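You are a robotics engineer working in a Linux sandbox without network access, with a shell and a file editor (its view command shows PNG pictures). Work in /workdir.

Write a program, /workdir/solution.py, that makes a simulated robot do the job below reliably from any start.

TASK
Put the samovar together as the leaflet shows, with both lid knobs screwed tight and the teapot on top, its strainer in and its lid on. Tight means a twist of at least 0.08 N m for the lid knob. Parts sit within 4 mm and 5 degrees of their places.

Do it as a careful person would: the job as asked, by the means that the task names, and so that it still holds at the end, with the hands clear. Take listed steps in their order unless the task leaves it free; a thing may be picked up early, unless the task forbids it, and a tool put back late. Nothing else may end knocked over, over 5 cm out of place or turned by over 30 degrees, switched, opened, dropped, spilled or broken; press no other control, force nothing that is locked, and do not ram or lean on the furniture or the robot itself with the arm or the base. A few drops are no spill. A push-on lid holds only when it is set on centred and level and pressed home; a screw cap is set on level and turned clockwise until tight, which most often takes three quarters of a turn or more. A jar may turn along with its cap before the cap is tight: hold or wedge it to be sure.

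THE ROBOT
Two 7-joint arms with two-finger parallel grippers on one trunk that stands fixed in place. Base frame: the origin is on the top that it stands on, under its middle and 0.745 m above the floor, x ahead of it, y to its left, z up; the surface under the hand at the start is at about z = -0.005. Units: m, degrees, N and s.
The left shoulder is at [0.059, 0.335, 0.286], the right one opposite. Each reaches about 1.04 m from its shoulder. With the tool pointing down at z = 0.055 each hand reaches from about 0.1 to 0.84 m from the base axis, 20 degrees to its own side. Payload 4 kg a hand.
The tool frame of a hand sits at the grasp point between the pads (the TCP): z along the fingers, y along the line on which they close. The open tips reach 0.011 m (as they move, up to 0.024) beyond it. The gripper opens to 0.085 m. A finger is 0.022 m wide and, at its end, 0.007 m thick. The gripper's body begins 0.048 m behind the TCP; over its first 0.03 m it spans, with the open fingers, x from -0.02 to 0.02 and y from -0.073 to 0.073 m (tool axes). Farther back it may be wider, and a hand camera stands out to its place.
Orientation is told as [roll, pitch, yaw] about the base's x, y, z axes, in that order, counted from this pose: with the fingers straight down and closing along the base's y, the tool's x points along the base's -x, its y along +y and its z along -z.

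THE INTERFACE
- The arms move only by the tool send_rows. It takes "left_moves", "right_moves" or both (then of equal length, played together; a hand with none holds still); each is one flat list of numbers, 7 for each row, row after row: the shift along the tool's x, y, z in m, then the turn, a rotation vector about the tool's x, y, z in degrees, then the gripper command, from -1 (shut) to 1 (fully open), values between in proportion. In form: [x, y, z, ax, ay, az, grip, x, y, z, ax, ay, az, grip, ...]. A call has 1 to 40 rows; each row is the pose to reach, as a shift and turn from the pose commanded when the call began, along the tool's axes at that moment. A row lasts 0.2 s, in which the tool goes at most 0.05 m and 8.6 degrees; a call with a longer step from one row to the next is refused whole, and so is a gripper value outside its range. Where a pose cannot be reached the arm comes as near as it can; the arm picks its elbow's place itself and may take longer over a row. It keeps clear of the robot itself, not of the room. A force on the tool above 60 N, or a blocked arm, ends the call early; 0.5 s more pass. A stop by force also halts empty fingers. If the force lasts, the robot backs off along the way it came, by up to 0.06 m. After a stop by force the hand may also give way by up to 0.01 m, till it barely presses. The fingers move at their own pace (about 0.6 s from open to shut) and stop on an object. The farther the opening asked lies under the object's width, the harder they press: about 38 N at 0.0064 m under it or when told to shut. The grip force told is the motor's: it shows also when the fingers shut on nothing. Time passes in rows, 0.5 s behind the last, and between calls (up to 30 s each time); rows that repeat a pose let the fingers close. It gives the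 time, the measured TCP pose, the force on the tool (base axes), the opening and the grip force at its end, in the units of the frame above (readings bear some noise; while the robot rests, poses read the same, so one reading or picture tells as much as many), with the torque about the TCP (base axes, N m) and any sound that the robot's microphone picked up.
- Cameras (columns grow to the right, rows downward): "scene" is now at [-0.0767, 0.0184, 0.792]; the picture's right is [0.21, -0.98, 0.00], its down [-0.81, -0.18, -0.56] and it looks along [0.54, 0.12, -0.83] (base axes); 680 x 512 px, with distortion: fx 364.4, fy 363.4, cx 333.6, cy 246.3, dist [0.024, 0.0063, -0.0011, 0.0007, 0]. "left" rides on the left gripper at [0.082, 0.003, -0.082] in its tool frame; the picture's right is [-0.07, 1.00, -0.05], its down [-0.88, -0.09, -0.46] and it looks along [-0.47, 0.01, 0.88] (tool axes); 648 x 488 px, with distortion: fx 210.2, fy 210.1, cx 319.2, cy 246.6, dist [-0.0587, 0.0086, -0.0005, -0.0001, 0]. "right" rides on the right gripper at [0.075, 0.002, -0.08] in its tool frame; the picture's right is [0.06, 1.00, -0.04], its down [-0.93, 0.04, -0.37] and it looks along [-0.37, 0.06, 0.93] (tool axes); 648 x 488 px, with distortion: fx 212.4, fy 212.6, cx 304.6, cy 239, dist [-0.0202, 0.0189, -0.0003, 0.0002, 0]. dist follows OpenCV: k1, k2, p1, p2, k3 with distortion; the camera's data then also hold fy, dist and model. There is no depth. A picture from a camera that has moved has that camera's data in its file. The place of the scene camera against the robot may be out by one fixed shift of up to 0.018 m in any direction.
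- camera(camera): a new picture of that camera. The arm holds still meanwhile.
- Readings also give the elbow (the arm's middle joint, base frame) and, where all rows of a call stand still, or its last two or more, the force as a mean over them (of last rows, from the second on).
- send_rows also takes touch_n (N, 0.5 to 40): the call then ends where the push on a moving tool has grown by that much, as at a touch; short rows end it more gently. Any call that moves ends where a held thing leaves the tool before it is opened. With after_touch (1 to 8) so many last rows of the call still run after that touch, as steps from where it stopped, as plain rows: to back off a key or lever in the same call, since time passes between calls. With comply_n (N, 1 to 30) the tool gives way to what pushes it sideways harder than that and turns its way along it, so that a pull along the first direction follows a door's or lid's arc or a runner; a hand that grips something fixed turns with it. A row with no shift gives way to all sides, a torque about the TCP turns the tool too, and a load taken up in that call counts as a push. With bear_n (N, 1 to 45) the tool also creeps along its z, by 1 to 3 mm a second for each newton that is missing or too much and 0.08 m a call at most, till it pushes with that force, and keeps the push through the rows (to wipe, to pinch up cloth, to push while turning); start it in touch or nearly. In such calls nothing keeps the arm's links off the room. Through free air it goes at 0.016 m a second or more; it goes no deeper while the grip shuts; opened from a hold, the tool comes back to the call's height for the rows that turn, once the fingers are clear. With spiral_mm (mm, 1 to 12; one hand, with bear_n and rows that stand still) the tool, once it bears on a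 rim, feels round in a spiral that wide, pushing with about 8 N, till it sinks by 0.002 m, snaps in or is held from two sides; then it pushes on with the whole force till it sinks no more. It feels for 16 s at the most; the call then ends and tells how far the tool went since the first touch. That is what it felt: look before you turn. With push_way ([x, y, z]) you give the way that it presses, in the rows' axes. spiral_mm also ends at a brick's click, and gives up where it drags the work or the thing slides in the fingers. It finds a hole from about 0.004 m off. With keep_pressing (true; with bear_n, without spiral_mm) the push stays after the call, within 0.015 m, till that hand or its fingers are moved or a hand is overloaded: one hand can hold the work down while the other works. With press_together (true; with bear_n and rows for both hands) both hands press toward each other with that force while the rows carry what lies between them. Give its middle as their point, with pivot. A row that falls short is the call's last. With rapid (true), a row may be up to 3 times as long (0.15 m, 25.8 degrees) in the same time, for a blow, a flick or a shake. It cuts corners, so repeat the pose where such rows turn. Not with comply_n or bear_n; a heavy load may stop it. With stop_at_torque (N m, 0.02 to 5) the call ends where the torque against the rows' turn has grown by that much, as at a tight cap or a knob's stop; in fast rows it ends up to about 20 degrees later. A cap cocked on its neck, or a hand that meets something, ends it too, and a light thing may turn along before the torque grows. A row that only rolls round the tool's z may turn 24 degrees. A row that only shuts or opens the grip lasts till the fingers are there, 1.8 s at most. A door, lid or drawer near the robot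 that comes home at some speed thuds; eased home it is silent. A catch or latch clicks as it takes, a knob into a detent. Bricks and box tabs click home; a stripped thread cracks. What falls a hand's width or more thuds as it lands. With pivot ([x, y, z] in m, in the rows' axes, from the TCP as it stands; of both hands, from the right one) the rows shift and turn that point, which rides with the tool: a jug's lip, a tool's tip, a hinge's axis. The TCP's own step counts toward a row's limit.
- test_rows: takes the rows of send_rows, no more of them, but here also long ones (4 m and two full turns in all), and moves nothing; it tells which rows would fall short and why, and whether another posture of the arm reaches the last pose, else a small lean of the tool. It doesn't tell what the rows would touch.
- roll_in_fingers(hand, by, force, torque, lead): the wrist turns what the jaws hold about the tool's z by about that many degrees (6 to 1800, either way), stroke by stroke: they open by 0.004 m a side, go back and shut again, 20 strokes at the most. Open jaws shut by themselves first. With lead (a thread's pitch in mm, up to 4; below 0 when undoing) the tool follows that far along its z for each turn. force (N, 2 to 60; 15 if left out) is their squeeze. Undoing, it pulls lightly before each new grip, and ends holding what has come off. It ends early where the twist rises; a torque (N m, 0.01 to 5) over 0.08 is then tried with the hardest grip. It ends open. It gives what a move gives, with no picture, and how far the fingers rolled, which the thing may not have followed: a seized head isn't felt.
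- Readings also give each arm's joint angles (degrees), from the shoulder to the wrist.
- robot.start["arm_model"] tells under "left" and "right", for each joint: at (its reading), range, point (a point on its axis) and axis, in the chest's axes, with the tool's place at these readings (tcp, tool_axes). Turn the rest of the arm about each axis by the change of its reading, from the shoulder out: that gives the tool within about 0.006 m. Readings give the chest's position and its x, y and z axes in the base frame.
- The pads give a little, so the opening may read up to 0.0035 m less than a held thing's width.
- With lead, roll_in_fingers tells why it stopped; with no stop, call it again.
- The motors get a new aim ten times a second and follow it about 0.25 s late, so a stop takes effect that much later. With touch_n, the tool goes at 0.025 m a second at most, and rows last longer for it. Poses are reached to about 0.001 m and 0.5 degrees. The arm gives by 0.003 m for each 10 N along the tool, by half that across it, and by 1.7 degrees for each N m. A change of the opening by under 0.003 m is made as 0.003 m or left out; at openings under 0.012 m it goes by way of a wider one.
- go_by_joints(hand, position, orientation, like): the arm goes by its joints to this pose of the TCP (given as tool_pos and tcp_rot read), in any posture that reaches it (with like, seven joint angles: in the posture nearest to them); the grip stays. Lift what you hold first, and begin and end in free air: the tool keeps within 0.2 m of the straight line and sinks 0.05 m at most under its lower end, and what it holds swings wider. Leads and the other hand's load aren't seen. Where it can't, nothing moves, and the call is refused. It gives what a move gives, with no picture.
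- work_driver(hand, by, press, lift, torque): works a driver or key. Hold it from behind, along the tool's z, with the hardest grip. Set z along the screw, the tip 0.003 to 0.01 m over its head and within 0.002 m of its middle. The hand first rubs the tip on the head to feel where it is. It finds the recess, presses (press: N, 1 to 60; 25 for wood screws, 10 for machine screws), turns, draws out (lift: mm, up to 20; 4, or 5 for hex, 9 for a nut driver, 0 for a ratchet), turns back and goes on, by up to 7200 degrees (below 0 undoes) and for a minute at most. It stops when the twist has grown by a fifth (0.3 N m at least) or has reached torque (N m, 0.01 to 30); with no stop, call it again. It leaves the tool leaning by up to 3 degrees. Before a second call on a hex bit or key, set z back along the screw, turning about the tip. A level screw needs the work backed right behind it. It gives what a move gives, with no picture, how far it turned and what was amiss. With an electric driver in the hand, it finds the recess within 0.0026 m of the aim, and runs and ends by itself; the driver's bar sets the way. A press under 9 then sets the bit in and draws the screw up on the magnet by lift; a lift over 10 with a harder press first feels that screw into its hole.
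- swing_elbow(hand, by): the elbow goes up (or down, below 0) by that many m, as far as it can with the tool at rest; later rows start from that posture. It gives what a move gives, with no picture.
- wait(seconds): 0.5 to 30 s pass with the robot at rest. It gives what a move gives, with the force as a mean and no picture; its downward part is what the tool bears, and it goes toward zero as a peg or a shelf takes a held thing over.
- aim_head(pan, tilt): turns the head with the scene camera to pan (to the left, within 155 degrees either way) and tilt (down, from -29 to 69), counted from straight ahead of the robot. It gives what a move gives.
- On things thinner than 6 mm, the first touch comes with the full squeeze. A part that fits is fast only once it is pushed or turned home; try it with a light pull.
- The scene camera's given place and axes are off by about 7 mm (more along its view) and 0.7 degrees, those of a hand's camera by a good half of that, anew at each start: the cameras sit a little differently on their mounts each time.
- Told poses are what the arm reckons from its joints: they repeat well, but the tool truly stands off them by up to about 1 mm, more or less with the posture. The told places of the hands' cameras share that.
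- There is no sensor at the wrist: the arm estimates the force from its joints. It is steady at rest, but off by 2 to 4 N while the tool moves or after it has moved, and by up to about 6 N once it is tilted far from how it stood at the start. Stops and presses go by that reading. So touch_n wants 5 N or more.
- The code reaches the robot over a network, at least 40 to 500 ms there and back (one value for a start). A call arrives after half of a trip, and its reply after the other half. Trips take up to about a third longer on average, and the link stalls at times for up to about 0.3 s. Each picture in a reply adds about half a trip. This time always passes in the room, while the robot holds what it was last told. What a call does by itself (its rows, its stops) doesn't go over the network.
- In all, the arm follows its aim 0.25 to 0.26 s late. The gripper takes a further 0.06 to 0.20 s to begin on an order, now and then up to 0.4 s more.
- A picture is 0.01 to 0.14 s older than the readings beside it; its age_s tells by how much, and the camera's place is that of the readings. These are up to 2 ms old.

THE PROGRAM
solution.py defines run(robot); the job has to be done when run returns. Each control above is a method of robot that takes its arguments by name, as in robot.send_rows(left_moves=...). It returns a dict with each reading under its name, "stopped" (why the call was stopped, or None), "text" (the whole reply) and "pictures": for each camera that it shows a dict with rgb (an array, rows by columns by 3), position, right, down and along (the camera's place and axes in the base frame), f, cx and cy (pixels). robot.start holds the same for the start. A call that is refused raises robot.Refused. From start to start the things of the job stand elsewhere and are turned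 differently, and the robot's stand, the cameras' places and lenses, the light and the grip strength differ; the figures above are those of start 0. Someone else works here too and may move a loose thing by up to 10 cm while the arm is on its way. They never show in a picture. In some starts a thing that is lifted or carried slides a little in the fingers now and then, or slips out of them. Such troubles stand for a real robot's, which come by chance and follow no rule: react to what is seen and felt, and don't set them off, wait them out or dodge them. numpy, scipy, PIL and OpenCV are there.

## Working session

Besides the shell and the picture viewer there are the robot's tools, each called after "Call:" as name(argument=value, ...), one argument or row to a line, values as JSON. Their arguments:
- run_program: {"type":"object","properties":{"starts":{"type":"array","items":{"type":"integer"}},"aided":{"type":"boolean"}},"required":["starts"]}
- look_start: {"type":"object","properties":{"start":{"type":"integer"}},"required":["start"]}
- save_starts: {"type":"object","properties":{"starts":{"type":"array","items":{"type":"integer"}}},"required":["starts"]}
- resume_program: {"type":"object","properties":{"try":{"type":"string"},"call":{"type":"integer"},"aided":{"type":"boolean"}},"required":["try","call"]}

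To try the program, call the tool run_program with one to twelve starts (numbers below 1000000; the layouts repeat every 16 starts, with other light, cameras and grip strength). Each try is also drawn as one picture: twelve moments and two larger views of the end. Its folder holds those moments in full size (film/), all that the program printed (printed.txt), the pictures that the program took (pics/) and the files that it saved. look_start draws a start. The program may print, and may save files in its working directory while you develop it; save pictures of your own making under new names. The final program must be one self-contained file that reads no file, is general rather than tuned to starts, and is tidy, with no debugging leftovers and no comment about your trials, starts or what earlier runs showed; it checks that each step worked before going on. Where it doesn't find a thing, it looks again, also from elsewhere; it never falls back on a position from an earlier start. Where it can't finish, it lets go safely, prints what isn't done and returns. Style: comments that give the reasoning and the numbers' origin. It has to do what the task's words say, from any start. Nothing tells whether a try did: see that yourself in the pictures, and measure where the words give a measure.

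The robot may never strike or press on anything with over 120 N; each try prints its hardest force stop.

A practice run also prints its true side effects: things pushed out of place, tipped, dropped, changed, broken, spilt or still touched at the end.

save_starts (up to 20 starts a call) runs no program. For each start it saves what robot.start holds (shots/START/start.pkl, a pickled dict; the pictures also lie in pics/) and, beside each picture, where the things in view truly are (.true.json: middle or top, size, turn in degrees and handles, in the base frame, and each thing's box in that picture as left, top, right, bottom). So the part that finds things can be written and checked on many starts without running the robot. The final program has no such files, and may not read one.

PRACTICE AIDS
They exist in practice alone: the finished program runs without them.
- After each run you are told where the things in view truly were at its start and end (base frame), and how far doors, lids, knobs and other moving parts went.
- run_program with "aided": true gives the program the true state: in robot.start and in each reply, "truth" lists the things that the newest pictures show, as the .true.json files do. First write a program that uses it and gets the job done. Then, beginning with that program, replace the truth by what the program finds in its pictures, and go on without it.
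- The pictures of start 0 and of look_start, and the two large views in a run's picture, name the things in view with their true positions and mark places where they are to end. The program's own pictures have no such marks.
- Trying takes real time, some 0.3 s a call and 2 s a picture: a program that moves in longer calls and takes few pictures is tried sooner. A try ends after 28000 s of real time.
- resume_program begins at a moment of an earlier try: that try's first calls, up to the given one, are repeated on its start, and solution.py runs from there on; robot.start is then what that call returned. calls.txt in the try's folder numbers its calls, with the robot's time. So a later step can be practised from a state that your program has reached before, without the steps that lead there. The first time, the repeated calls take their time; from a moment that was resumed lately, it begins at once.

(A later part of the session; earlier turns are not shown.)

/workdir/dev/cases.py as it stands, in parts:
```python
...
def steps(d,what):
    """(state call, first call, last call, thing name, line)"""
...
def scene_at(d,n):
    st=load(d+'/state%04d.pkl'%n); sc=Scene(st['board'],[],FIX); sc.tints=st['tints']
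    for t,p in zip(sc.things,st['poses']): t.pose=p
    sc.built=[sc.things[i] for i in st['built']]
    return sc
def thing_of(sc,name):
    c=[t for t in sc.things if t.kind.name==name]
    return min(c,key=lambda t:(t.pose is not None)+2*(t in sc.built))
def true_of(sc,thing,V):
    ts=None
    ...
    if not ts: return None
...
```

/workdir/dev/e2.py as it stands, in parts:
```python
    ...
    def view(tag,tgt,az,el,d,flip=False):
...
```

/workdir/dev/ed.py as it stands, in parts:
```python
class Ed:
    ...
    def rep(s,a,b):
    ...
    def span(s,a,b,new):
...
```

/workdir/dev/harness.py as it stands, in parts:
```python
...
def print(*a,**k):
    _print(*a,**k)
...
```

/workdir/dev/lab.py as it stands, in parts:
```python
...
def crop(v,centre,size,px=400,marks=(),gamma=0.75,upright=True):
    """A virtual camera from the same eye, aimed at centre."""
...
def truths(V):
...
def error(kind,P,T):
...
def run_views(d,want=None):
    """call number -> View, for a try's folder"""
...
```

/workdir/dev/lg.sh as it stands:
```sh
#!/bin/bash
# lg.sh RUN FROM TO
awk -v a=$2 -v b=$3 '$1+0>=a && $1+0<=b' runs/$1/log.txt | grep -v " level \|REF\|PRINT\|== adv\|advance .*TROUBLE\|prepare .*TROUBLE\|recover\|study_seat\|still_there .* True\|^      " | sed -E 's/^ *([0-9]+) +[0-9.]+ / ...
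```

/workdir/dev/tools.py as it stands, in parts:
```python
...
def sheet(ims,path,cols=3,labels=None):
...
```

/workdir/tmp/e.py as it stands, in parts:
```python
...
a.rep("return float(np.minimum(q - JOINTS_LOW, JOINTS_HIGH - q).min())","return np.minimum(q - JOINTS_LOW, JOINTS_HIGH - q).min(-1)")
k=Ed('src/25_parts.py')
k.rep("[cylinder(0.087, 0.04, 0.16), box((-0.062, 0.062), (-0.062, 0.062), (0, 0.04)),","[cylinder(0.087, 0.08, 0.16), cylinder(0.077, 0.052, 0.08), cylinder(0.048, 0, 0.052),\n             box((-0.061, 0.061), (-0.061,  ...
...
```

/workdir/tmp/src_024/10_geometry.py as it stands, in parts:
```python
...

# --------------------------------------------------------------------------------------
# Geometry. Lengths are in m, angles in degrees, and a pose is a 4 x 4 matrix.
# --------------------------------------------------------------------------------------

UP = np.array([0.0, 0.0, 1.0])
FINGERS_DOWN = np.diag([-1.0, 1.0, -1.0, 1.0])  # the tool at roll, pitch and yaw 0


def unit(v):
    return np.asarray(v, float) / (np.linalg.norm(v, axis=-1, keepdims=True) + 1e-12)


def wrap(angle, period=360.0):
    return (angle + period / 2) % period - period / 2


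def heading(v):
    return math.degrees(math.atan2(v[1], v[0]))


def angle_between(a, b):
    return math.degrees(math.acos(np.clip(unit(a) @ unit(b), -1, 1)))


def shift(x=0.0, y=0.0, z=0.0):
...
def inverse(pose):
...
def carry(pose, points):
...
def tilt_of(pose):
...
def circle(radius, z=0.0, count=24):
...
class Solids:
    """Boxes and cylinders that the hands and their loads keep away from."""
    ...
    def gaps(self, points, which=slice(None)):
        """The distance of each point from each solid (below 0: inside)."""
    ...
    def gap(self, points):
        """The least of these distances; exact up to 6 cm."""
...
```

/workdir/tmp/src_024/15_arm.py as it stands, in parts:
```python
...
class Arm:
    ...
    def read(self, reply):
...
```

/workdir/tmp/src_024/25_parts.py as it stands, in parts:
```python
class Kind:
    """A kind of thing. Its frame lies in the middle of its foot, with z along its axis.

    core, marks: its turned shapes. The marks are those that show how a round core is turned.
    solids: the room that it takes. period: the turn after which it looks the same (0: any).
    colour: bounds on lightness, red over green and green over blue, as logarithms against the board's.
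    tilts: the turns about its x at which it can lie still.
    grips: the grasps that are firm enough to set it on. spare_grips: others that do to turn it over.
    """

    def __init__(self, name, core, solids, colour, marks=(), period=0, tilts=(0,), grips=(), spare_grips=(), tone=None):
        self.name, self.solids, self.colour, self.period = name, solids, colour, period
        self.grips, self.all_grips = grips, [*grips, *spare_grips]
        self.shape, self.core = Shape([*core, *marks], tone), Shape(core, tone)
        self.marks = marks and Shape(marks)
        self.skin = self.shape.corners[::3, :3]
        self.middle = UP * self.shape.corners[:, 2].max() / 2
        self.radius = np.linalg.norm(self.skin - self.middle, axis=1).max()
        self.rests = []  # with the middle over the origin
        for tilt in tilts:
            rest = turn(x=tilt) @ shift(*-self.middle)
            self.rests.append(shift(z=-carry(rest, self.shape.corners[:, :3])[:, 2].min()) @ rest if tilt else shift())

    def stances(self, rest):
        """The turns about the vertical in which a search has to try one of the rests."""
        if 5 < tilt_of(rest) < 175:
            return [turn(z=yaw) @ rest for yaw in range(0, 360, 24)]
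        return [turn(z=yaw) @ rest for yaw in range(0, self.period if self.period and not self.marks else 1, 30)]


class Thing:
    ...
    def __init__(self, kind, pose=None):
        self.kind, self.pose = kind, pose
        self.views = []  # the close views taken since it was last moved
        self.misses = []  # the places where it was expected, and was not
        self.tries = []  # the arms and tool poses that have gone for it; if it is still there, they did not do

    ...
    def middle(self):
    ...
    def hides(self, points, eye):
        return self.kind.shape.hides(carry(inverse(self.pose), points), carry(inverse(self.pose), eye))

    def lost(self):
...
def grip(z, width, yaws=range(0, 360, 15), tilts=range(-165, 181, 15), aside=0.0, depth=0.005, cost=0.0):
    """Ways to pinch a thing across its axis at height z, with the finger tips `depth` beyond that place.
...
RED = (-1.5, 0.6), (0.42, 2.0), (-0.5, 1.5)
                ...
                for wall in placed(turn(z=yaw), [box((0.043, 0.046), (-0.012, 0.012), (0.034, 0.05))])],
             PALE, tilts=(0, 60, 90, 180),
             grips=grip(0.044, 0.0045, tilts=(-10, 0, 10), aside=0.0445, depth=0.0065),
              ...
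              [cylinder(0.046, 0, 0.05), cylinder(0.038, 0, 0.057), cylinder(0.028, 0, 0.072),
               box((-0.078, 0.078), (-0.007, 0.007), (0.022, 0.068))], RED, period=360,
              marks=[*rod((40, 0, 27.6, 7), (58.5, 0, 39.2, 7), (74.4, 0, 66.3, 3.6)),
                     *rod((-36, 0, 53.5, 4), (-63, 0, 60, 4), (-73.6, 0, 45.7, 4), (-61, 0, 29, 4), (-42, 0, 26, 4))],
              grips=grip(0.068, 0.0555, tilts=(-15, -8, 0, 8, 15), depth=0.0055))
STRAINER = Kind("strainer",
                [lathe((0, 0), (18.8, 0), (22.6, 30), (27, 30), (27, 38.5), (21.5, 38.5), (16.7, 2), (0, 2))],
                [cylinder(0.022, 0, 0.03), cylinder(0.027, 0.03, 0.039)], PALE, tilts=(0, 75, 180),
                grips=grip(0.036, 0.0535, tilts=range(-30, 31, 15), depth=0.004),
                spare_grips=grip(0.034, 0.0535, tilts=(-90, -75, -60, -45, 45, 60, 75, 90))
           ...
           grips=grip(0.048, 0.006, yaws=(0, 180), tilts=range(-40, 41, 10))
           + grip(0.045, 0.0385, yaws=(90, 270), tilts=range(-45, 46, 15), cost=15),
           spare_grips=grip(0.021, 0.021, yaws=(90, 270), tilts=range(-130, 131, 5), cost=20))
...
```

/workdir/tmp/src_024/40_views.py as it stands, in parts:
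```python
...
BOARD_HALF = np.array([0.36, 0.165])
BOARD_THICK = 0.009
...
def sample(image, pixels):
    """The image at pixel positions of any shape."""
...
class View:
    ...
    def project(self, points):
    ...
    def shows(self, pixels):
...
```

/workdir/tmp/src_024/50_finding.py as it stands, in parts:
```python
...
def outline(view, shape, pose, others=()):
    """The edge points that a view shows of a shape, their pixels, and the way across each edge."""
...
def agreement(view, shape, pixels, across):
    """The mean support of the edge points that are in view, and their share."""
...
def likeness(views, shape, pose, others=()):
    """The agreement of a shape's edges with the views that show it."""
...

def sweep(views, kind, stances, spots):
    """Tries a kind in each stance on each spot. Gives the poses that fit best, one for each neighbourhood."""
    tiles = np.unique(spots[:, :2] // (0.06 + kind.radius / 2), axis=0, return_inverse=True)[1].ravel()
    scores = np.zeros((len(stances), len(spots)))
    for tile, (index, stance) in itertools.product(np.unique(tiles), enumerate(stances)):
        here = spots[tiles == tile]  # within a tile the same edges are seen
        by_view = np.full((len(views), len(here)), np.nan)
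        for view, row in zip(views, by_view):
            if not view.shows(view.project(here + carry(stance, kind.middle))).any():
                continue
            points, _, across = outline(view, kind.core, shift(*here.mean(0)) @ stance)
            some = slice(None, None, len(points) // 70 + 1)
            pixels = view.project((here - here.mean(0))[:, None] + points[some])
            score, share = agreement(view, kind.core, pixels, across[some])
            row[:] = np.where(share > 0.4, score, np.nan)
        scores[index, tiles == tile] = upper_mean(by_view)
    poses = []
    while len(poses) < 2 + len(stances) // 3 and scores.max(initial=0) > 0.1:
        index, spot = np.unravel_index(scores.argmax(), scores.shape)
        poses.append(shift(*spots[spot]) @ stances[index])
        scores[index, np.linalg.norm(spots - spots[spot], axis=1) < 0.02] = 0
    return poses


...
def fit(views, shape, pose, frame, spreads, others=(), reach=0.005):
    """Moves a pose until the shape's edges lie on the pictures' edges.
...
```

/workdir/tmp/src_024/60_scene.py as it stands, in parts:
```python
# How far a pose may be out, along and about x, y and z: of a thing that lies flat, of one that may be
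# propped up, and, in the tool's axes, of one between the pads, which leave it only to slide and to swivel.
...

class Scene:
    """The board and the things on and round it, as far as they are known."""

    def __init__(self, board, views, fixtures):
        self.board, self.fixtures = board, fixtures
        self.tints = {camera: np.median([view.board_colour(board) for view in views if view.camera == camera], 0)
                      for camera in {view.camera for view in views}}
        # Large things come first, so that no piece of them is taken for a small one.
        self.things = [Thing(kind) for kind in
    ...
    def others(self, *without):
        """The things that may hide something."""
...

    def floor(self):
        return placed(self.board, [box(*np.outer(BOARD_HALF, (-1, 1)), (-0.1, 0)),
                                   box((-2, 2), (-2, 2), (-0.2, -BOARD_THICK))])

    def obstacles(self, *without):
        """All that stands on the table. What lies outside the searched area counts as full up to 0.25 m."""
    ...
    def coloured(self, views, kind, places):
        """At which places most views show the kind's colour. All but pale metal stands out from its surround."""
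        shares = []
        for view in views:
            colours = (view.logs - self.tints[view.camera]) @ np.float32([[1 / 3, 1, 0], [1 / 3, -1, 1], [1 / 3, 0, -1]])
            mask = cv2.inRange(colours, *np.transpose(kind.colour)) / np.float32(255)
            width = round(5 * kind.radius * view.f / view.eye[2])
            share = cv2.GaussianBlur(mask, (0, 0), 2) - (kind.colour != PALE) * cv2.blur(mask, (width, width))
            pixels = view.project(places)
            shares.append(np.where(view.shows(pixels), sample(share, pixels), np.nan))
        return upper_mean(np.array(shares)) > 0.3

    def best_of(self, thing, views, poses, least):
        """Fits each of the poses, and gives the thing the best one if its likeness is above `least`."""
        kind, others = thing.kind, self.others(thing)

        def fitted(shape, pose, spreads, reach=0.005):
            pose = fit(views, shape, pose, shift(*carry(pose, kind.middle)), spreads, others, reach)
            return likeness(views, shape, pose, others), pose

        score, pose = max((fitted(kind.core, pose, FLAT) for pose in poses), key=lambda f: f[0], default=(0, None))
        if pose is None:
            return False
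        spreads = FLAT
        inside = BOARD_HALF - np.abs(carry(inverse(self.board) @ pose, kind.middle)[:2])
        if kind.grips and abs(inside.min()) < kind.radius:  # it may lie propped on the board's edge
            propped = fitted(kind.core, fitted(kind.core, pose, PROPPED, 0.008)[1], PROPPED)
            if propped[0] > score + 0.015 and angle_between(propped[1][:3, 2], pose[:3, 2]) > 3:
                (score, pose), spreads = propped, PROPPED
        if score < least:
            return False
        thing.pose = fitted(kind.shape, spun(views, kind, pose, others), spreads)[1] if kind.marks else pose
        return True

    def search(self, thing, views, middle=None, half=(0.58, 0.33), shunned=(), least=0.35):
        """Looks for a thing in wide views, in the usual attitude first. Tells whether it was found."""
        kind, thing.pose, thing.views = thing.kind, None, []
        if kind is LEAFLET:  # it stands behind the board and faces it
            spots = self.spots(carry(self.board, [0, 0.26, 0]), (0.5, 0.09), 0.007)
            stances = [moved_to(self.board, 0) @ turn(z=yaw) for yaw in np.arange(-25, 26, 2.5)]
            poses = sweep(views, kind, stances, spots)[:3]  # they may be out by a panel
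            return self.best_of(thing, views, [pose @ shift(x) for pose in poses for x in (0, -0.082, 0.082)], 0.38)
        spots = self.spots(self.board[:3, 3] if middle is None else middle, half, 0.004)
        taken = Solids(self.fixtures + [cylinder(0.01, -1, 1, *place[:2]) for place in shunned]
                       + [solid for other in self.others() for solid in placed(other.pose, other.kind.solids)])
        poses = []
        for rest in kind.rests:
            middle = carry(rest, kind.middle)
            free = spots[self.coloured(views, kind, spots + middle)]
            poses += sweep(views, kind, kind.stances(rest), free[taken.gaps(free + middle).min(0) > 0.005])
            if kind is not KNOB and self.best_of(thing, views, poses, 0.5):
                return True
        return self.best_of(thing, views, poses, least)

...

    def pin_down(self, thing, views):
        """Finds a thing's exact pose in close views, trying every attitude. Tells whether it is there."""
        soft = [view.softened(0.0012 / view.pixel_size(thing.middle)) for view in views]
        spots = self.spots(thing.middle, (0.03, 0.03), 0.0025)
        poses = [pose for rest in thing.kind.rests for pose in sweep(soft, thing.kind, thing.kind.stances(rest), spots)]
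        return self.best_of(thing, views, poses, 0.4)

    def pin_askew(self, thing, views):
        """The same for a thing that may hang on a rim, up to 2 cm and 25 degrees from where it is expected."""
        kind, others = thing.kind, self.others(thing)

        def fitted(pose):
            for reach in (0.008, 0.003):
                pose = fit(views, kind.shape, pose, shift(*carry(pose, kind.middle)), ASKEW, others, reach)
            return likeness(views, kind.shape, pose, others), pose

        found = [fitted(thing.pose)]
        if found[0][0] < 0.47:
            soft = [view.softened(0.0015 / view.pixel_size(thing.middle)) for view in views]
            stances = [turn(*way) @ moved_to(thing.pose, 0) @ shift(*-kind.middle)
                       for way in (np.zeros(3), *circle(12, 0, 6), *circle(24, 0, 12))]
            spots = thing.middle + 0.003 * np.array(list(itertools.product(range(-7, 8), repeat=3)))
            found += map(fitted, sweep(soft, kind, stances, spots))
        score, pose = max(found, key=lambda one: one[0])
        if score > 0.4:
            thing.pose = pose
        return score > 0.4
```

```bash
cd /workdir && ls runs/*/log.txt | wc -l; cat > dev/realdrops.py <<'EOF'
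import re,glob
for f in sorted(glob.glob('runs/*/log.txt')):
    held=None; L=open(f).read().splitlines()
    for i,l in enumerate(L):
        m=re.search(r'close_on \w+ ([a-z ]+) grasp\((.*?)\)',l)
        if m: held=m[1]+' '+m[2]
        if '! send_rows' in l and 'left the tool' in l:
            nxt=next((re.search(r'tilt [\d.]+/(\d+)',x)[1] for x in L[i:] if (' seek ' in x or ' study ' in x) and held and held.split(' w')[0] in x and re.search(r'tilt [\d.]+/(\d+)',x)),'?')
            nf=next((re.search(r'at (\[.*\])',x)[1] for x in L[i:i+8] if 'note_fall' in x),'')
            print(f[5:-8],l.split()[0],held,nf,'->',nxt)
EOF
python3 dev/realdrops.py
```

```text
42
022_start210 368 teapot lid w0.0145 tilt 45 [0.3024 0.3985 0.0423] -> 140
022_start213 174 lid knob w0.025 tilt 0 [ 0.4843 -0.0753  0.2117] -> 90
023_start226 129 lid knob w0.025 tilt 45 [ 0.5753 -0.1162  0.1197] -> 90
023_start230 330 teapot w0.0555 tilt 0 [0.2289 0.0913 0.0457] -> 0
023_start232 416 strainer w0.0535 tilt 15 [0.706  0.1586 0.2488] -> 180
023_start232 528 strainer w0.0535 tilt 180 [0.711  0.2689 0.1429] -> 180
023_start232 625 strainer w0.0535 tilt 180 [0.7123 0.2689 0.1444] -> 180
023_start232 676 strainer w0.0535 tilt 180 [0.7108 0.2696 0.0799] -> 180
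023_start232 773 strainer w0.0535 tilt 180 [0.7116 0.2694 0.1413] -> 180
023_start239 108 lid knob w0.025 tilt 45 [0.5649 0.0269 0.1189] -> 90
023_start239 392 teapot w0.0555 tilt 8 [0.2533 0.0654 0.1478] -> 0
024_start240 58 tap handle w0.0385 tilt 0 [0.4895 0.0575 0.1137] -> 101
024_start240 116 tap handle w0.021 tilt 110  -> 101
024_start241 240 lid knob w0.025 tilt 45 [ 0.6562 -0.02    0.126 ] -> 90
024_start245 255 lid knob w0.025 tilt 0 [ 0.6235 -0.0192  0.0483] -> 0
024_start248 196 lid w0.048 tilt 10 [0.7547 0.0886 0.0447] -> 0
024_start248 230 lid w0.048 tilt 10 [0.7544 0.088  0.1567] -> 0
024_start248 381 lid knob w0.025 tilt 90 [0.5489 0.3121 0.1179] -> 90
```

```bash
cd /workdir && dev/lg.sh 024_start255 455 545 | cut -c1-125; cat > tmp/t1.py <<'EOF'
exec(open('/workdir/dev/lab.py').read()); exec(open('/workdir/dev/cases.py').read())
d='runs/024_start255'
S=[s for s in steps(d,'study') if 460<s[2]<520 and 'TROUBLE' not in s[4]]
ims=[]
for st,a,b,name,l in S[:3]:
    W=run_views(d,range(a+1,b+9)); V=[v for n,v in W.items() if n<=b][-2:]; C=[v for n,v in W.items() if n>b][:2]
    sc=scene_at(d,st); t=thing_of(sc,name); t.pose=true_of(sc,t,V); sc.pin_down(t,V)
    print(l,len(V),len(C),t.middle,tilt_of(t.pose))
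    ims+=[crop(v,t.middle,0.16,300,[(outline(v,t.kind.shape,t.pose)[0][::3],(0,255,0))]) for v in V+C]
sheet(ims,'tmp/a.png',4)
EOF
export OMP_NUM_THREADS=1 OPENBLAS_NUM_THREADS=1; python3 tmp/t1.py
```

```text
459 seek crown -> err[ -6.8 -13.9 -6.3] tilt 0.4/175 like 0.14 [15s]
467 study right crown -> err[ 0.8 -1.1 -0.9] tilt 179.5/175 like 0.71 
473 study left crown -> err[ 1.1 -0.5 -1.1] tilt 179.6/175 like 0.72 
473 prepare crown -> plan(-56 left grasp(w0.056 tilt 120) to [ 0.594 -0.03 0.031] tilt 60) False [12s]
476 still_there crown False 6.1 mm like 0.22
485 seek crown -> err[ 4.1 -3.7 -4. ] tilt 179.8/175 like 0.21 [12s]
490 study left crown -> err[ 0.9 -0.3 -1.4] tilt 179.4/175 like 0.80 
490 prepare crown -> plan(-56 left grasp(w0.056 tilt 120) to [ 0.594 -0.03 0.031] tilt 60) False [9s]
495 still_there crown False 2.2 mm like 0.26
508 seek crown -> err[ 8.4 -3.3 -4.7] tilt 179.7/175 like 0.51 [13s]
512 study left crown -> err[ 0.8 -0.5 -1. ] tilt 179.6/175 like 0.70 
512 prepare crown -> plan(-96 left grasp(w0.056 tilt 120) to [ 0.594 -0.03 0.031] tilt 60) False [8s]
515 still_there crown False 6.6 mm like 0.16
525 seek crown -> err[ 8.9 -2.9 -3.3] tilt 179.5/175 like 0.52 [13s]
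529 study left crown -> err[ 0.4 -0.1 -2.7] tilt 179.6/175 like 0.76 
529 prepare crown -> plan(-113 left grasp(w0.056 tilt 120) to [ 0.594 -0.03 0.031] tilt 60) False [9s]
532 still_there crown False 7.0 mm like 0.24
541 seek crown -> err[ 8. -2.4 -5.3] tilt 179.6/175 like 0.55 [12s]
545 study left crown -> err[ 0.9 -0.6 -1.1] tilt 179.6/175 like 0.70 
545 prepare crown -> plan(-136 left grasp(w0.056 tilt 120) to [ 0.594 -0.03 0.031] tilt 60) False [8s]
study right crown ->  err[ 0.8 -1.1 -0.9] tilt 179.5/175 like 0.71 2 2 [0.4217 0.1009 0.0343] 179.52988822211685
study left crown ->  err[ 1.1 -0.5 -1.1] tilt 179.6/175 like 0.72 2 2 [0.4221 0.1015 0.0341] 179.5615445437662
study left crown ->  err[ 0.9 -0.3 -1.4] tilt 179.4/175 like 0.80 2 2 [0.4219 0.1018 0.0338] 179.4079433902885
```

View /workdir/tmp/a.png

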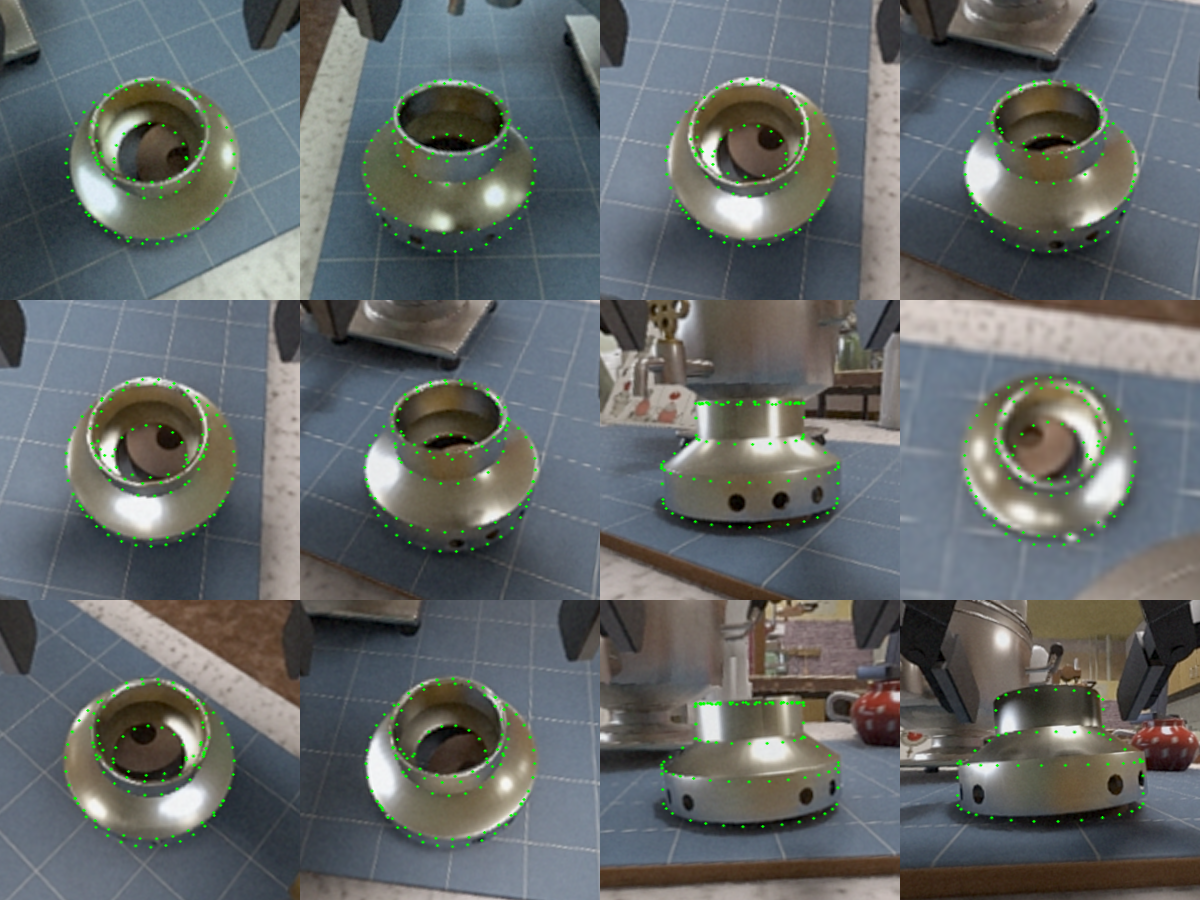

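```bash
cd /workdir && cat dev/ed.py && cat dev/dry.py && cat > tmp/e1.py <<'EOF'
import sys; sys.path.insert(0,'dev')
from ed import Ed
e=Ed('src/25_parts.py')
e.rep('''    grips: the grasps that are firm enough to set it on. spare_grips: others that do to turn it over.
    """

    def __init__(self, name, core, solids, colour, marks=(), period=0, tilts=(0,), grips=(), spare_grips=(), tone=None):
        self.name, self.solids, self.colour, self.period = name, solids, colour, period
''','''    grips: the grasps that are firm enough to set it on. spare_grips: others that do to turn it over.
    least: the likeness that it needs in close views. Chance gives up to 0.3, the rims of other round things 0.5.
    """

    def __init__(self, name, core, solids, colour, marks=(), period=0, tilts=(0,), grips=(), spare_grips=(),
                 tone=None, least=0.4):
        self.name, self.solids, self.colour, self.period, self.least = name, solids, colour, period, least
''')
e.rep('''        self.misses = []  # the places where it was expected, and was not
''','''        self.misses = []  # where it was last seen from close by, then where it has been looked for in vain
''')
e.rep('''        return self.kind.shape.hides(carry(inverse(self.pose), points), carry(inverse(self.pose), eye))
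''','''        points, eye = carry(inverse(self.pose), points), carry(inverse(self.pose), eye)
        way = self.kind.middle - eye
        hidden = way @ way - (unit(points - eye) @ way) ** 2 < self.kind.radius ** 2  # the rays that come near it
        if hidden.any():
            hidden[hidden.nonzero()] = self.kind.shape.hides(points[hidden], eye)
        return hidden
''')
e.rep("PALE, tilts=(0, 60, 90, 180),","PALE, tilts=(0, 60, 90, 180), least=0.53,")
e.rep("PALE, tilts=(0, 75, 180),","PALE, tilts=(0, 75, 180), least=0.5,")
e.rep("tilts=range(-30, 31, 15), depth=0.004),","tilts=range(-30, 31, 15), depth=0.0055),")
e.rep("(0.022, 0.068))], RED, period=360,","(0.022, 0.068))], RED, period=360, tilts=(0, 57),")
e.rep("tilts=(-15, -8, 0, 8, 15), depth=0.0055))","tilts=(-15, -8, 0, 8, 15), depth=0.0055),\n              spare_grips=grip(0.068, 0.0555, tilts=(-45, -35, -25, 25, 35, 45), depth=0.004, cost=10))")
e.rep("tilts=range(-45, 46, 15), cost=15),","tilts=range(-45, 46, 15), depth=0.012, cost=15),")

e=Ed('src/50_finding.py')
e.rep('''def sweep(views, kind, stances, spots):''','''def in_sight(view, points, others):
    seen = view.shows(view.project(points))
    for other in others:
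        seen &= ~other.hides(points, view.eye)
    return seen


def sweep(views, kind, stances, spots, others=()):''')
e.rep('''    scores = np.zeros((len(stances), len(spots)))
''','''    sights = np.array([in_sight(view, spots + carry(stances[0], kind.middle), others) for view in views])
    scores = np.zeros((len(stances), len(spots)))
''')
e.span('''        for view, row in zip(views, by_view):''','''        scores[index, tiles == tile]''','''        for view, seen, row in zip(views, sights[:, tiles == tile], by_view):
            if seen.any():
                points, _, across = outline(view, kind.core, shift(*here.mean(0)) @ stance)
                some = slice(None, None, len(points) // 70 + 1)
                pixels = view.project((here - here.mean(0))[:, None] + points[some])
                score, share = agreement(view, kind.core, pixels, across[some])
                row[:] = np.where(seen & (share > 0.4), score, np.nan)
''')
EOF
python3 tmp/e1.py; sed -n 50,75p src/50_finding.py
```

```text
class Ed:
    def __init__(s,p): s.p='/workdir/'+p; s.s=open(s.p).read()
    def rep(s,a,b):
        assert s.s.count(a)==1,(s.s.count(a),a); s.s=s.s.replace(a,b); open(s.p,'w').write(s.s)
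    def span(s,a,b,new):
        i=s.s.index(a); j=s.s.index(b,i) if b else len(s.s); s.s=s.s[:i]+new+s.s[j:]; open(s.p,'w').write(s.s)
"""Planning alone, on a kinematic robot with perfect sight: dry.py START..."""
exec(open('/workdir/dev/lab.py').read())
from fake import Fake
import traceback
def dry(n,change=None,only=None):
    F=Fake(n); j=Job(F); out=[]
    F.roll_in_fingers=lambda **k:{**F.r,'stopped':'twist','fingers rolled':1000}
    F.swing_elbow=F.go_by_joints=lambda **k:F.r
    F.hook=lambda h,r:r.__setitem__(h+'_elbow',j.arms[h=='right'].links(tool_of(r,h))[1])
    B,tints,P=load(f'/workdir/data/scene{n}.pkl')
    for a in j.arms: j.park(a)
    j.look=lambda arm=None:types.SimpleNamespace(camera=arm and arm.name)
    if not only: out.append(f'{len(j.survey(B))}v')
    sc=j.scene=Scene(B,[],j.fixtures()); j.seats=seats_of(sc)
    for t,p in zip(sc.things,P): t.pose=p
    sc.pin_down=sc.pin_askew=lambda *a:True; globals()['still_there']=lambda *a:True
    j.refit=j.level=j.check_hold=lambda *a:None
    globals()['fit']=lambda v,s,p,*a:p
    def close_on(a,t,g): a.grip(g.width)
    j.close_on=close_on; lower=j.lower; j.lower=lambda a,g,h:lower(a,shift(z=0.0015)@g,h)
    pick=j.pick
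    def logged(a,t,g,c): out.append(f'{t.kind.name[:3]+t.kind.name[-1]}:{a.name[0]}{lean_of(t.pose@g.pose):.0f}/{lean_of(g.pose):.0f}'+'w'*(g.cost>5)); pick(a,t,g,c)
    j.pick=logged; t0=time.time()
    for k,part in enumerate(j.seats):
        try:
            if only and k not in only: raise StopIteration
            if change: change(j,part)
            for _ in range(6):
                if not j.sits(part): j.advance(part)
            if not j.sits(part): raise Trouble('loops')
        except StopIteration: pass
        except Trouble as e: out.append(f'<{e}>'); [setattr(a,'held',None) for a in j.arms]
        if part not in j.built: part.pose=j.due(part); j.built.append(part)
    return f'{F.r["t"]:.0f}s cpu{time.time()-t0:.0f} '+' '.join(out)
if __name__=='__main__':
    for n in map(int,sys.argv[1:]): print(n,dry(n),flush=True)
        seen &= ~other.hides(points, view.eye)
    return seen


def sweep(views, kind, stances, spots, others=()):
    """Tries a kind in each stance on each spot. Gives the poses that fit best, one for each neighbourhood."""
    tiles = np.unique(spots[:, :2] // (0.06 + kind.radius / 2), axis=0, return_inverse=True)[1].ravel()
    sights = np.array([in_sight(view, spots + carry(stances[0], kind.middle), others) for view in views])
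    scores = np.zeros((len(stances), len(spots)))
    for tile, (index, stance) in itertools.product(np.unique(tiles), enumerate(stances)):
        here = spots[tiles == tile]  # within a tile the same edges are seen
        by_view = np.full((len(views), len(here)), np.nan)
        for view, seen, row in zip(views, sights[:, tiles == tile], by_view):
            if seen.any():
                points, _, across = outline(view, kind.core, shift(*here.mean(0)) @ stance)
                some = slice(None, None, len(points) // 70 + 1)
                pixels = view.project((here - here.mean(0))[:, None] + points[some])
                score, share = agreement(view, kind.core, pixels, across[some])
                row[:] = np.where(seen & (share > 0.4), score, np.nan)
        scores[index, tiles == tile] = upper_mean(by_view)
    poses = []
    while len(poses) < 2 + len(stances) // 3 and scores.max(initial=0) > 0.1:
        index, spot = np.unravel_index(scores.argmax(), scores.shape)
        poses.append(shift(*spots[spot]) @ stances[index])
        scores[index, np.linalg.norm(spots - spots[spot], axis=1) < 0.02] = 0
    return poses
```

```bash
cd /workdir && cat > tmp/e1.py <<'EOF'
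import sys; sys.path.insert(0,'dev')
from ed import Ed
e=Ed('src/60_scene.py')
e.span('# How far a pose may be out','class Scene','''# --------------------------------------------------------------------------------------
# The scene: what is where
# --------------------------------------------------------------------------------------

# How far a pose may be out, along and about x, y and z.
FLAT = np.array([0.01, 0.01, 0.001, 0.3, 0.3, 20])  # on the board, whose height is known to 1 mm
PROPPED = np.array([0.005, 0.005, 0.005, 12, 12, 12])  # with one side up on the board's 9 mm edge
SEATED = np.array([0.003, 0.003, 0.00005, 0.03, 0.03, 3])  # level on its seat, within the seat's play
ASKEW = np.array([0.003, 0.003, 0.003, 3, 3, 3])  # near its seat, but maybe not down on it
MATE = np.array([0.001, 0.001, 0.0005, 0.01, 0.01, 0.01])  # a stud or socket, after its part has been fitted
# In the tool's axes, between the pads, which leave a thing only to slide and to swivel in their own plane:
PINCHED = np.array([0.00025, 0.0002, 0.00025, 0.15, 0.25, 0.4])  # as it was taken
SLID = np.array([0.001, 0.0003, 0.001, 0.5, 2, 1])  # after a slide


def still_there(view, thing, others):
    """Whether a close view bears out a thing's pose, to the few mm that a single one can tell."""
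    spreads = SEATED if tilt_of(thing.pose) < 3 else ASKEW
    pose = fit([view], thing.kind.shape, thing.pose, shift(*thing.middle), spreads, others)
    return (math.dist(carry(pose, thing.kind.middle), thing.middle) < 0.005 + 0.04 * thing.kind.radius
            and likeness([view], thing.kind.shape, pose, others) > 0.3)


''')
e.rep('''    def floor(self):''','''    def samovar(self):
        """The body and what is on it. Nothing else is tall enough to hide a whole part from above."""
        return [thing for thing in self.others() if thing.middle[2] > self.board[2, 3] + 0.07]

    def floor(self):''')
e.rep('''        shares = []
        for view in views:
            colours = (view.logs - self.tints[view.camera]) @ np.float32([[1 / 3, 1, 0], [1 / 3, -1, 1], [1 / 3, 0, -1]])
''','''        shares, mixes = [], np.float32([[1 / 3, 1, 0], [1 / 3, -1, 1], [1 / 3, 0, -1]])
        for view in views:
            colours = (view.logs - self.tints[view.camera]) @ mixes
''')
e.rep('''            pixels = view.project(places)
            shares.append(np.where(view.shows(pixels), sample(share, pixels), np.nan))
''','''            shares.append(np.where(in_sight(view, places, self.samovar()), sample(share, view.project(places)), np.nan))
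''')
e.span('''        spreads = FLAT
        inside''','''            propped = fitted''','''        spreads, middle = FLAT, carry(pose, kind.middle)
        to_edge = abs(min(BOARD_HALF - np.abs(carry(inverse(self.board), middle)[:2])))
        to_others = Solids(self.obstacles(thing)).gap(carry(pose, kind.skin))
        if kind.grips and (to_edge < kind.radius or to_others < 0 and tilt_of(pose) > 5):  # it may lie propped up
''')
e.rep('''            poses += sweep(views, kind, kind.stances(rest), free[taken.gaps(free + middle).min(0) > 0.005])
''','''            free = free[taken.gaps(free + middle).min(0) > kind.radius / 4]
            poses += sweep(views, kind, kind.stances(rest), free, self.samovar())
''')
e.rep('''    def pin_down(self''','''    def review(self, views):
        """Looks for the loose things again that wide views no longer show in their places."""
        for thing in [thing for thing in self.others() if thing not in self.samovar()]:
            pose, some = thing.pose, [view for view in views if in_sight(view, thing.middle[None], self.samovar())]
            if len(some) > 2 and likeness(some, thing.kind.core, pose, self.others(thing)) < 0.25:
                if not self.search(thing, some, thing.middle, (0.12, 0.12)):
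                    thing.pose = pose

    def pin_down(self''')
e.rep("return self.best_of(thing, views, poses, 0.4)","return self.best_of(thing, views, poses, thing.kind.least)")
e.rep('''            return likeness(views, kind.shape, pose, others), pose

        found = [fitted(thing.pose)]
        if found[0][0] < 0.47:''','''            sunk = carry(pose, kind.skin)[:, 2].min() < self.board[2, 3] - 1.5 * BOARD_THICK
            return 0 if sunk else likeness(views, kind.shape, pose, others), pose

        found = [fitted(thing.pose)]
        if found[0][0] < kind.least + 0.07:''')
e.rep('''        if score > 0.4:
            thing.pose = pose
        return score > 0.4''','''        if score > kind.least:
            thing.pose = pose
        return score > kind.least''')
EOF
python3 tmp/e1.py; cat > dev/seekbench.py <<'EOF'
"""seekbench.py RUN:CALL ... (CALL = end of the recorded seek), or RUN for its first seek after each fall"""
exec(open('/workdir/dev/lab.py').read()); exec(open('/workdir/dev/cases.py').read())
for arg in sys.argv[1:]:
    d,*want=arg.split(':'); d='runs/'+d; seen=[]
    for st,a,b,name,l in steps(d,'seek'):
        if want and str(b) not in want: continue
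        V=list(run_views(d,range(a+1,b+1)).values()); sc=scene_at(d,st); t=thing_of(sc,name); P=true_of(sc,t,V)
        if P is None or len(V)<3: continue
        m=carry(P,t.kind.middle)
        if not want and any(math.dist(m,o)<0.004 and k==(len(V)>6) for o,k in seen): continue
        seen.append((m,len(V)>6)); t0=time.time(); t.pose=None
        low=sorted((round(float(likeness(s,o.kind.core,o.pose,sc.others(o))),2),o.kind.name) for o in sc.others() if o not in sc.samovar() for s in [[v for v in V if in_sight(v,o.middle[None],sc.samovar())]] if len(s)>2)[:1]
        old={o:o.middle for o in sc.others()}; sc.review(V); moved=[(o.kind.name,(error(o.kind,o.pose,truths(V))[0]).round().tolist()) for o in old if math.dist(o.middle,old[o])>1e-5]
        if m[2]<-0.1: m=np.array([0.5,0,0])
        ok=sc.search(t,V,m*[1,1,0]+[0.02,0.02,0],(0.2,0.2),least=0.2) if len(V)<=6 else sc.search(t,V,None,(0.68,0.45),least=0.2)
        print(d[5:],b,name,len(V),'true tilt %.0f'%tilt_of(P),'GONE'*bool(P[2,3]<-0.1),'->',ok and '%.0f mm tilt %.0f like %.2f'%(1000*math.dist(t.middle,m),tilt_of(t.pose),likeness(V,t.kind.core,t.pose,sc.others(t))),*low,*moved,'%.0fs'%(time.time()-t0),flush=True)
EOF
export OMP_NUM_THREADS=1 OPENBLAS_NUM_THREADS=1
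(timeout 570 python3 dev/seekbench.py $(cd runs; ls -d 022* 023* 024_start240 024_start241) > tmp/sb1.txt 2>&1 &); timeout 570 python3 dev/seekbench.py $(cd runs; ls -d 024* | tail -n +3) > tmp/sb2.txt 2>&1; cat tmp/sb1.txt tmp/sb2.txt | sed 's/_start/_/'
```

```text
022_208 145 lid knob 5 true tilt 0  -> 0 mm tilt 0 like 0.92 (0.51, 'strainer') 1s
022_210 376 teapot lid 3 true tilt 140  -> 2 mm tilt 138 like 0.43 (0.8, 'wooden block') 1s
022_212 193 lid knob 5 true tilt 90  -> 1 mm tilt 90 like 0.76 (0.52, 'teapot') 1s
022_213 192 lid knob 5 true tilt 90  -> 6 mm tilt 90 like 0.56 (0.47, 'teapot') 1s
022_214 202 lid knob 5 true tilt 0  -> 2 mm tilt 0 like 0.85 (0.51, 'strainer') 1s
022_214 326 lid knob 5 true tilt 65  -> 225 mm tilt 90 like 0.59 (0.48, 'teapot') 1s
022_214 347 lid knob 5 true tilt 65  -> 15 mm tilt 0 like 0.49 (0.49, 'strainer') 1s
022_214 410 lid knob 16 true tilt 65  -> 303 mm tilt 90 like 0.35 (0.5, 'strainer') 7s
022_217 324 teapot 4 true tilt 0  -> 2 mm tilt 1 like 0.56 (0.62, 'teapot lid') 1s
022_222 350 lid knob 5 true tilt 5  -> 2 mm tilt 0 like 0.80 (0.55, 'teapot') 1s
022_223 56 tap handle 11 true tilt 0  -> 110 mm tilt 0 like 0.31 (0.54, 'teapot') 18s
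022_223 84 tap handle 5 true tilt 0  -> 1 mm tilt 0 like 0.41 (0.53, 'teapot') 3s
023_226 140 lid knob 5 true tilt 90  -> 2 mm tilt 90 like 0.77 (0.52, 'teapot lid') 1s
023_226 189 lid knob 5 true tilt 0  -> 1 mm tilt 0 like 0.87 (0.49, 'teapot lid') 1s
023_230 338 teapot 4 true tilt 0  -> 3 mm tilt 0 like 0.59 (0.63, 'strainer') 1s
023_232 58 tap handle 10 true tilt 0  -> 2 mm tilt 1 like 0.34 (0.53, 'teapot') 14s
023_232 270 lid knob 5 true tilt 0  -> 1 mm tilt 0 like 0.89 (0.58, 'strainer') 1s
023_232 447 strainer 5 true tilt 180  -> 10 mm tilt 0 like 0.52 (0.7, 'teapot lid') 0s
023_232 540 strainer 5 true tilt 180  -> 2 mm tilt 180 like 0.65 (0.74, 'teapot lid') 3s
023_232 640 strainer 5 true tilt 180  -> 2 mm tilt 180 like 0.64 (0.71, 'wooden block') 4s
023_232 787 strainer 5 true tilt 180  -> 1 mm tilt 180 like 0.67 (0.7, 'teapot lid') 3s
023_238 169 lid knob 5 true tilt 0  -> 1 mm tilt 0 like 0.86 (0.45, 'strainer') 1s
023_239 120 lid knob 5 true tilt 90  -> 1 mm tilt 90 like 0.71 (0.51, 'teapot') 1s
023_239 417 teapot 4 true tilt 0  -> 2 mm tilt 0 like 0.52 (0.78, 'teapot lid') 1s
024_240 74 tap handle 5 true tilt 101  -> 1 mm tilt 100 like 0.35 (0.56, 'teapot') 4s
024_240 103 tap handle 4 true tilt 101  -> 3 mm tilt 108 like 0.52 (0.48, 'strainer') 2s
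024_240 160 tap handle 4 true tilt 101  -> 1 mm tilt 100 like 0.44 (-0.05, 'wooden block') ('wooden block', [0.0, 0.0, 0.0]) 3s
024_240 212 tap handle 15 true tilt 101  -> 1 mm tilt 100 like 0.35 (-0.02, 'wooden block') ('wooden block', [-0.0, 0.0, 0.0]) 24s
024_241 253 lid knob 5 true tilt 90  -> 2 mm tilt 90 like 0.56 (0.49, 'strainer') 1s
024_241 476 strainer 16 true tilt 74 GONE -> 423 mm tilt 64 like 0.33 (0.75, 'teapot lid') 48s
024_243 140 lid knob 5 true tilt 90  -> 1 mm tilt 90 like 0.80 (0.69, 'teapot lid') 1s
024_243 286 lid knob 5 true tilt 90  -> 2 mm tilt 90 like 0.79 (0.58, 'teapot') 1s
024_243 444 crown 5 true tilt 175  -> 1 mm tilt 176 like 0.72 (0.01, 'wooden block') 8s
024_243 563 strainer 4 true tilt 180  -> 226 mm tilt 75 like 0.38 (0.19, 'wooden block') ('wooden block', [-0.0, 2.0, 0.0]) 4s
024_243 602 strainer 15 true tilt 180  -> 1 mm tilt 180 like 0.50 (0.16, 'wooden block') ('wooden block', [-1.0, 1.0, 0.0]) 44s
024_244 142 lid knob 5 true tilt 0  -> 1 mm tilt 0 like 0.86 (0.61, 'strainer') 1s
024_244 372 strainer 4 true tilt 180  -> 7 mm tilt 0 like 0.60 (0.73, 'teapot lid') 0s
024_244 480 teapot lid 5 true tilt 0  -> 0 mm tilt 0 like 0.82 (0.8, 'wooden block') 0s
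024_245 62 tap handle 5 true tilt 0  -> 2 mm tilt 0 like 0.63 (0.47, 'teapot') 1s
024_245 148 lid knob 5 true tilt 90  -> 2 mm tilt 90 like 0.78 (0.58, 'teapot') 1s
024_245 209 lid knob 5 true tilt 90  -> 2 mm tilt 90 like 0.74 (0.48, 'teapot') 1s
024_245 267 lid knob 5 true tilt 0  -> 1 mm tilt 0 like 0.82 (0.49, 'teapot') 1s
024_245 463 crown 4 true tilt 59  -> 225 mm tilt 62 like 0.43 (0.4, 'teapot') 10s
024_245 597 teapot 15 true tilt 57  -> 2 mm tilt 58 like 0.44 (0.63, 'teapot lid') 9s
024_246 91 lid 5 true tilt 180  -> 9 mm tilt 2 like 0.39 (0.11, 'lid knob') 1s
024_246 282 lid 5 true tilt 180  -> 7 mm tilt 2 like 0.49 (0.05, 'lid knob') 2s
024_247 92 lid 5 true tilt 0  -> 1 mm tilt 0 like 0.75 (0.51, 'teapot') 1s
024_247 168 lid knob 4 true tilt 90  -> 0 mm tilt 90 like 0.77 (0.56, 'teapot') 1s
024_247 310 lid knob 5 true tilt 90  -> 2 mm tilt 90 like 0.65 (0.55, 'teapot') 1s
024_247 478 crown 5 true tilt 0  -> 1 mm tilt 0 like 0.69 (0.52, 'teapot') 0s
024_248 59 tap handle 10 true tilt 0  -> 1 mm tilt 0 like 0.34 (0.51, 'strainer') 18s
024_248 93 tap handle 5 true tilt 101  -> 2 mm tilt 100 like 0.41 (0.51, 'teapot') 3s
024_248 211 lid 5 true tilt 0  -> 1 mm tilt 1 like 0.82 (0.48, 'strainer') 1s
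024_248 394 lid knob 5 true tilt 90  -> 2 mm tilt 90 like 0.63 (0.38, 'strainer') 1s
024_248 569 crown 4 true tilt 0  -> 2 mm tilt 0 like 0.73 (0.48, 'strainer') 0s
024_248 699 teapot lid 4 true tilt 0  -> 1 mm tilt 0 like 0.79 (0.83, 'wooden block') 0s
024_249 368 strainer 4 true tilt 180  -> 23 mm tilt 18 like 0.56 (0.43, 'teapot lid') 0s
024_250 344 crown 4 true tilt 59 GONE -> 105 mm tilt 59 like 0.40 (0.11, 'wooden block') ('wooden block', [1.0, -0.0, 1.0]) 7s
024_250 399 crown 15 true tilt 59 GONE -> 378 mm tilt 98 like 0.37 (0.11, 'wooden block') ('wooden block', [0.0, -0.0, 0.0]) 101s
024_253 71 tap handle 5 true tilt 0  -> 1 mm tilt 0 like 0.66 (0.55, 'teapot') 1s
024_253 168 lid 16 true tilt 180  -> 10 mm tilt 2 like 0.49 (-0.04, 'lid knob') ('lid knob', [1.0, -1.0, -0.0]) 7s
024_253 328 lid 5 true tilt 180  -> 7 mm tilt 1 like 0.52 (-0.03, 'lid knob') ('lid knob', [0.0, -1.0, 0.0]) 2s
024_255 114 lid knob 5 true tilt 90  -> 1 mm tilt 90 like 0.71 (0.57, 'teapot') 1s
024_255 152 lid knob 5 true tilt 90  -> 2 mm tilt 90 like 0.60 (0.57, 'teapot') 1s
024_255 424 crown 5 true tilt 175  -> 11 mm tilt 60 like 0.36 (0.31, 'wooden block') 10s
024_255 582 crown 15 true tilt 175  -> 762 mm tilt 61 like 0.35 (0.34, 'wooden block') 126s
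```

```bash
cd /workdir && cat > tmp/t1.py <<'EOF'
exec(open('/workdir/dev/lab.py').read()); exec(open('/workdir/dev/cases.py').read())
ims=[]
for d,w in (('024_start255',424),('024_start255',582),('024_start245',463),('022_start214',326)):
  d='runs/'+d
  for st,a,b,name,l in steps(d,'seek'):
    if b!=w: continue
    V=list(run_views(d,range(a+1,b+1)).values()); sc=scene_at(d,st); t=thing_of(sc,name); P=true_of(sc,t,V); m=carry(P,t.kind.middle); t.pose=None
    print(d,b,m,carry(inverse(sc.body.pose),m),'col',sc.coloured(V,t.kind,m+circle(0.003,0,4)),'like',[round(float(likeness([v],t.kind.core,P,sc.others(t))),2) for v in V])
    if len(V)<6: ims+=[crop(v,m,0.16,240,[(outline(v,t.kind.shape,P)[0][::6],(0,255,0))]) for v in (V+V)[:5]]
sheet(ims,'tmp/a.png',5)
EOF
export OMP_NUM_THREADS=1 OPENBLAS_NUM_THREADS=1; python3 tmp/t1.py
```

```text
runs/024_start255 424 [0.421  0.102  0.0352] [ 0.0938 -0.1566  0.0288] col [ True  True  True  True] like [0.73, 0.41, 0.69, 0.52, 0.54]
runs/024_start255 582 [0.421  0.102  0.0352] [ 0.094  -0.1563  0.0288] col [ True  True  True  True] like [0.64, 0.63, 0.7, 0.65, 0.07, 0.67, 0.66, 0.77, 0.71, 0.49, 0.68, 0.66, 0.67, 0.71, 0.54]
runs/024_start245 463 [0.3628 0.0469 0.0409] [ 0.0934 -0.0601  0.0374] col [ True  True  True  True] like [0.04, 0.22, 0.1, -0.05]
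runs/022_start214 326 [ 0.578  -0.1116  0.0337] [-0.1715 -0.0778  0.0334] col [ True  True  True  True] like [0.37, 0.43, -0.13, 0.32, 0.69]
```

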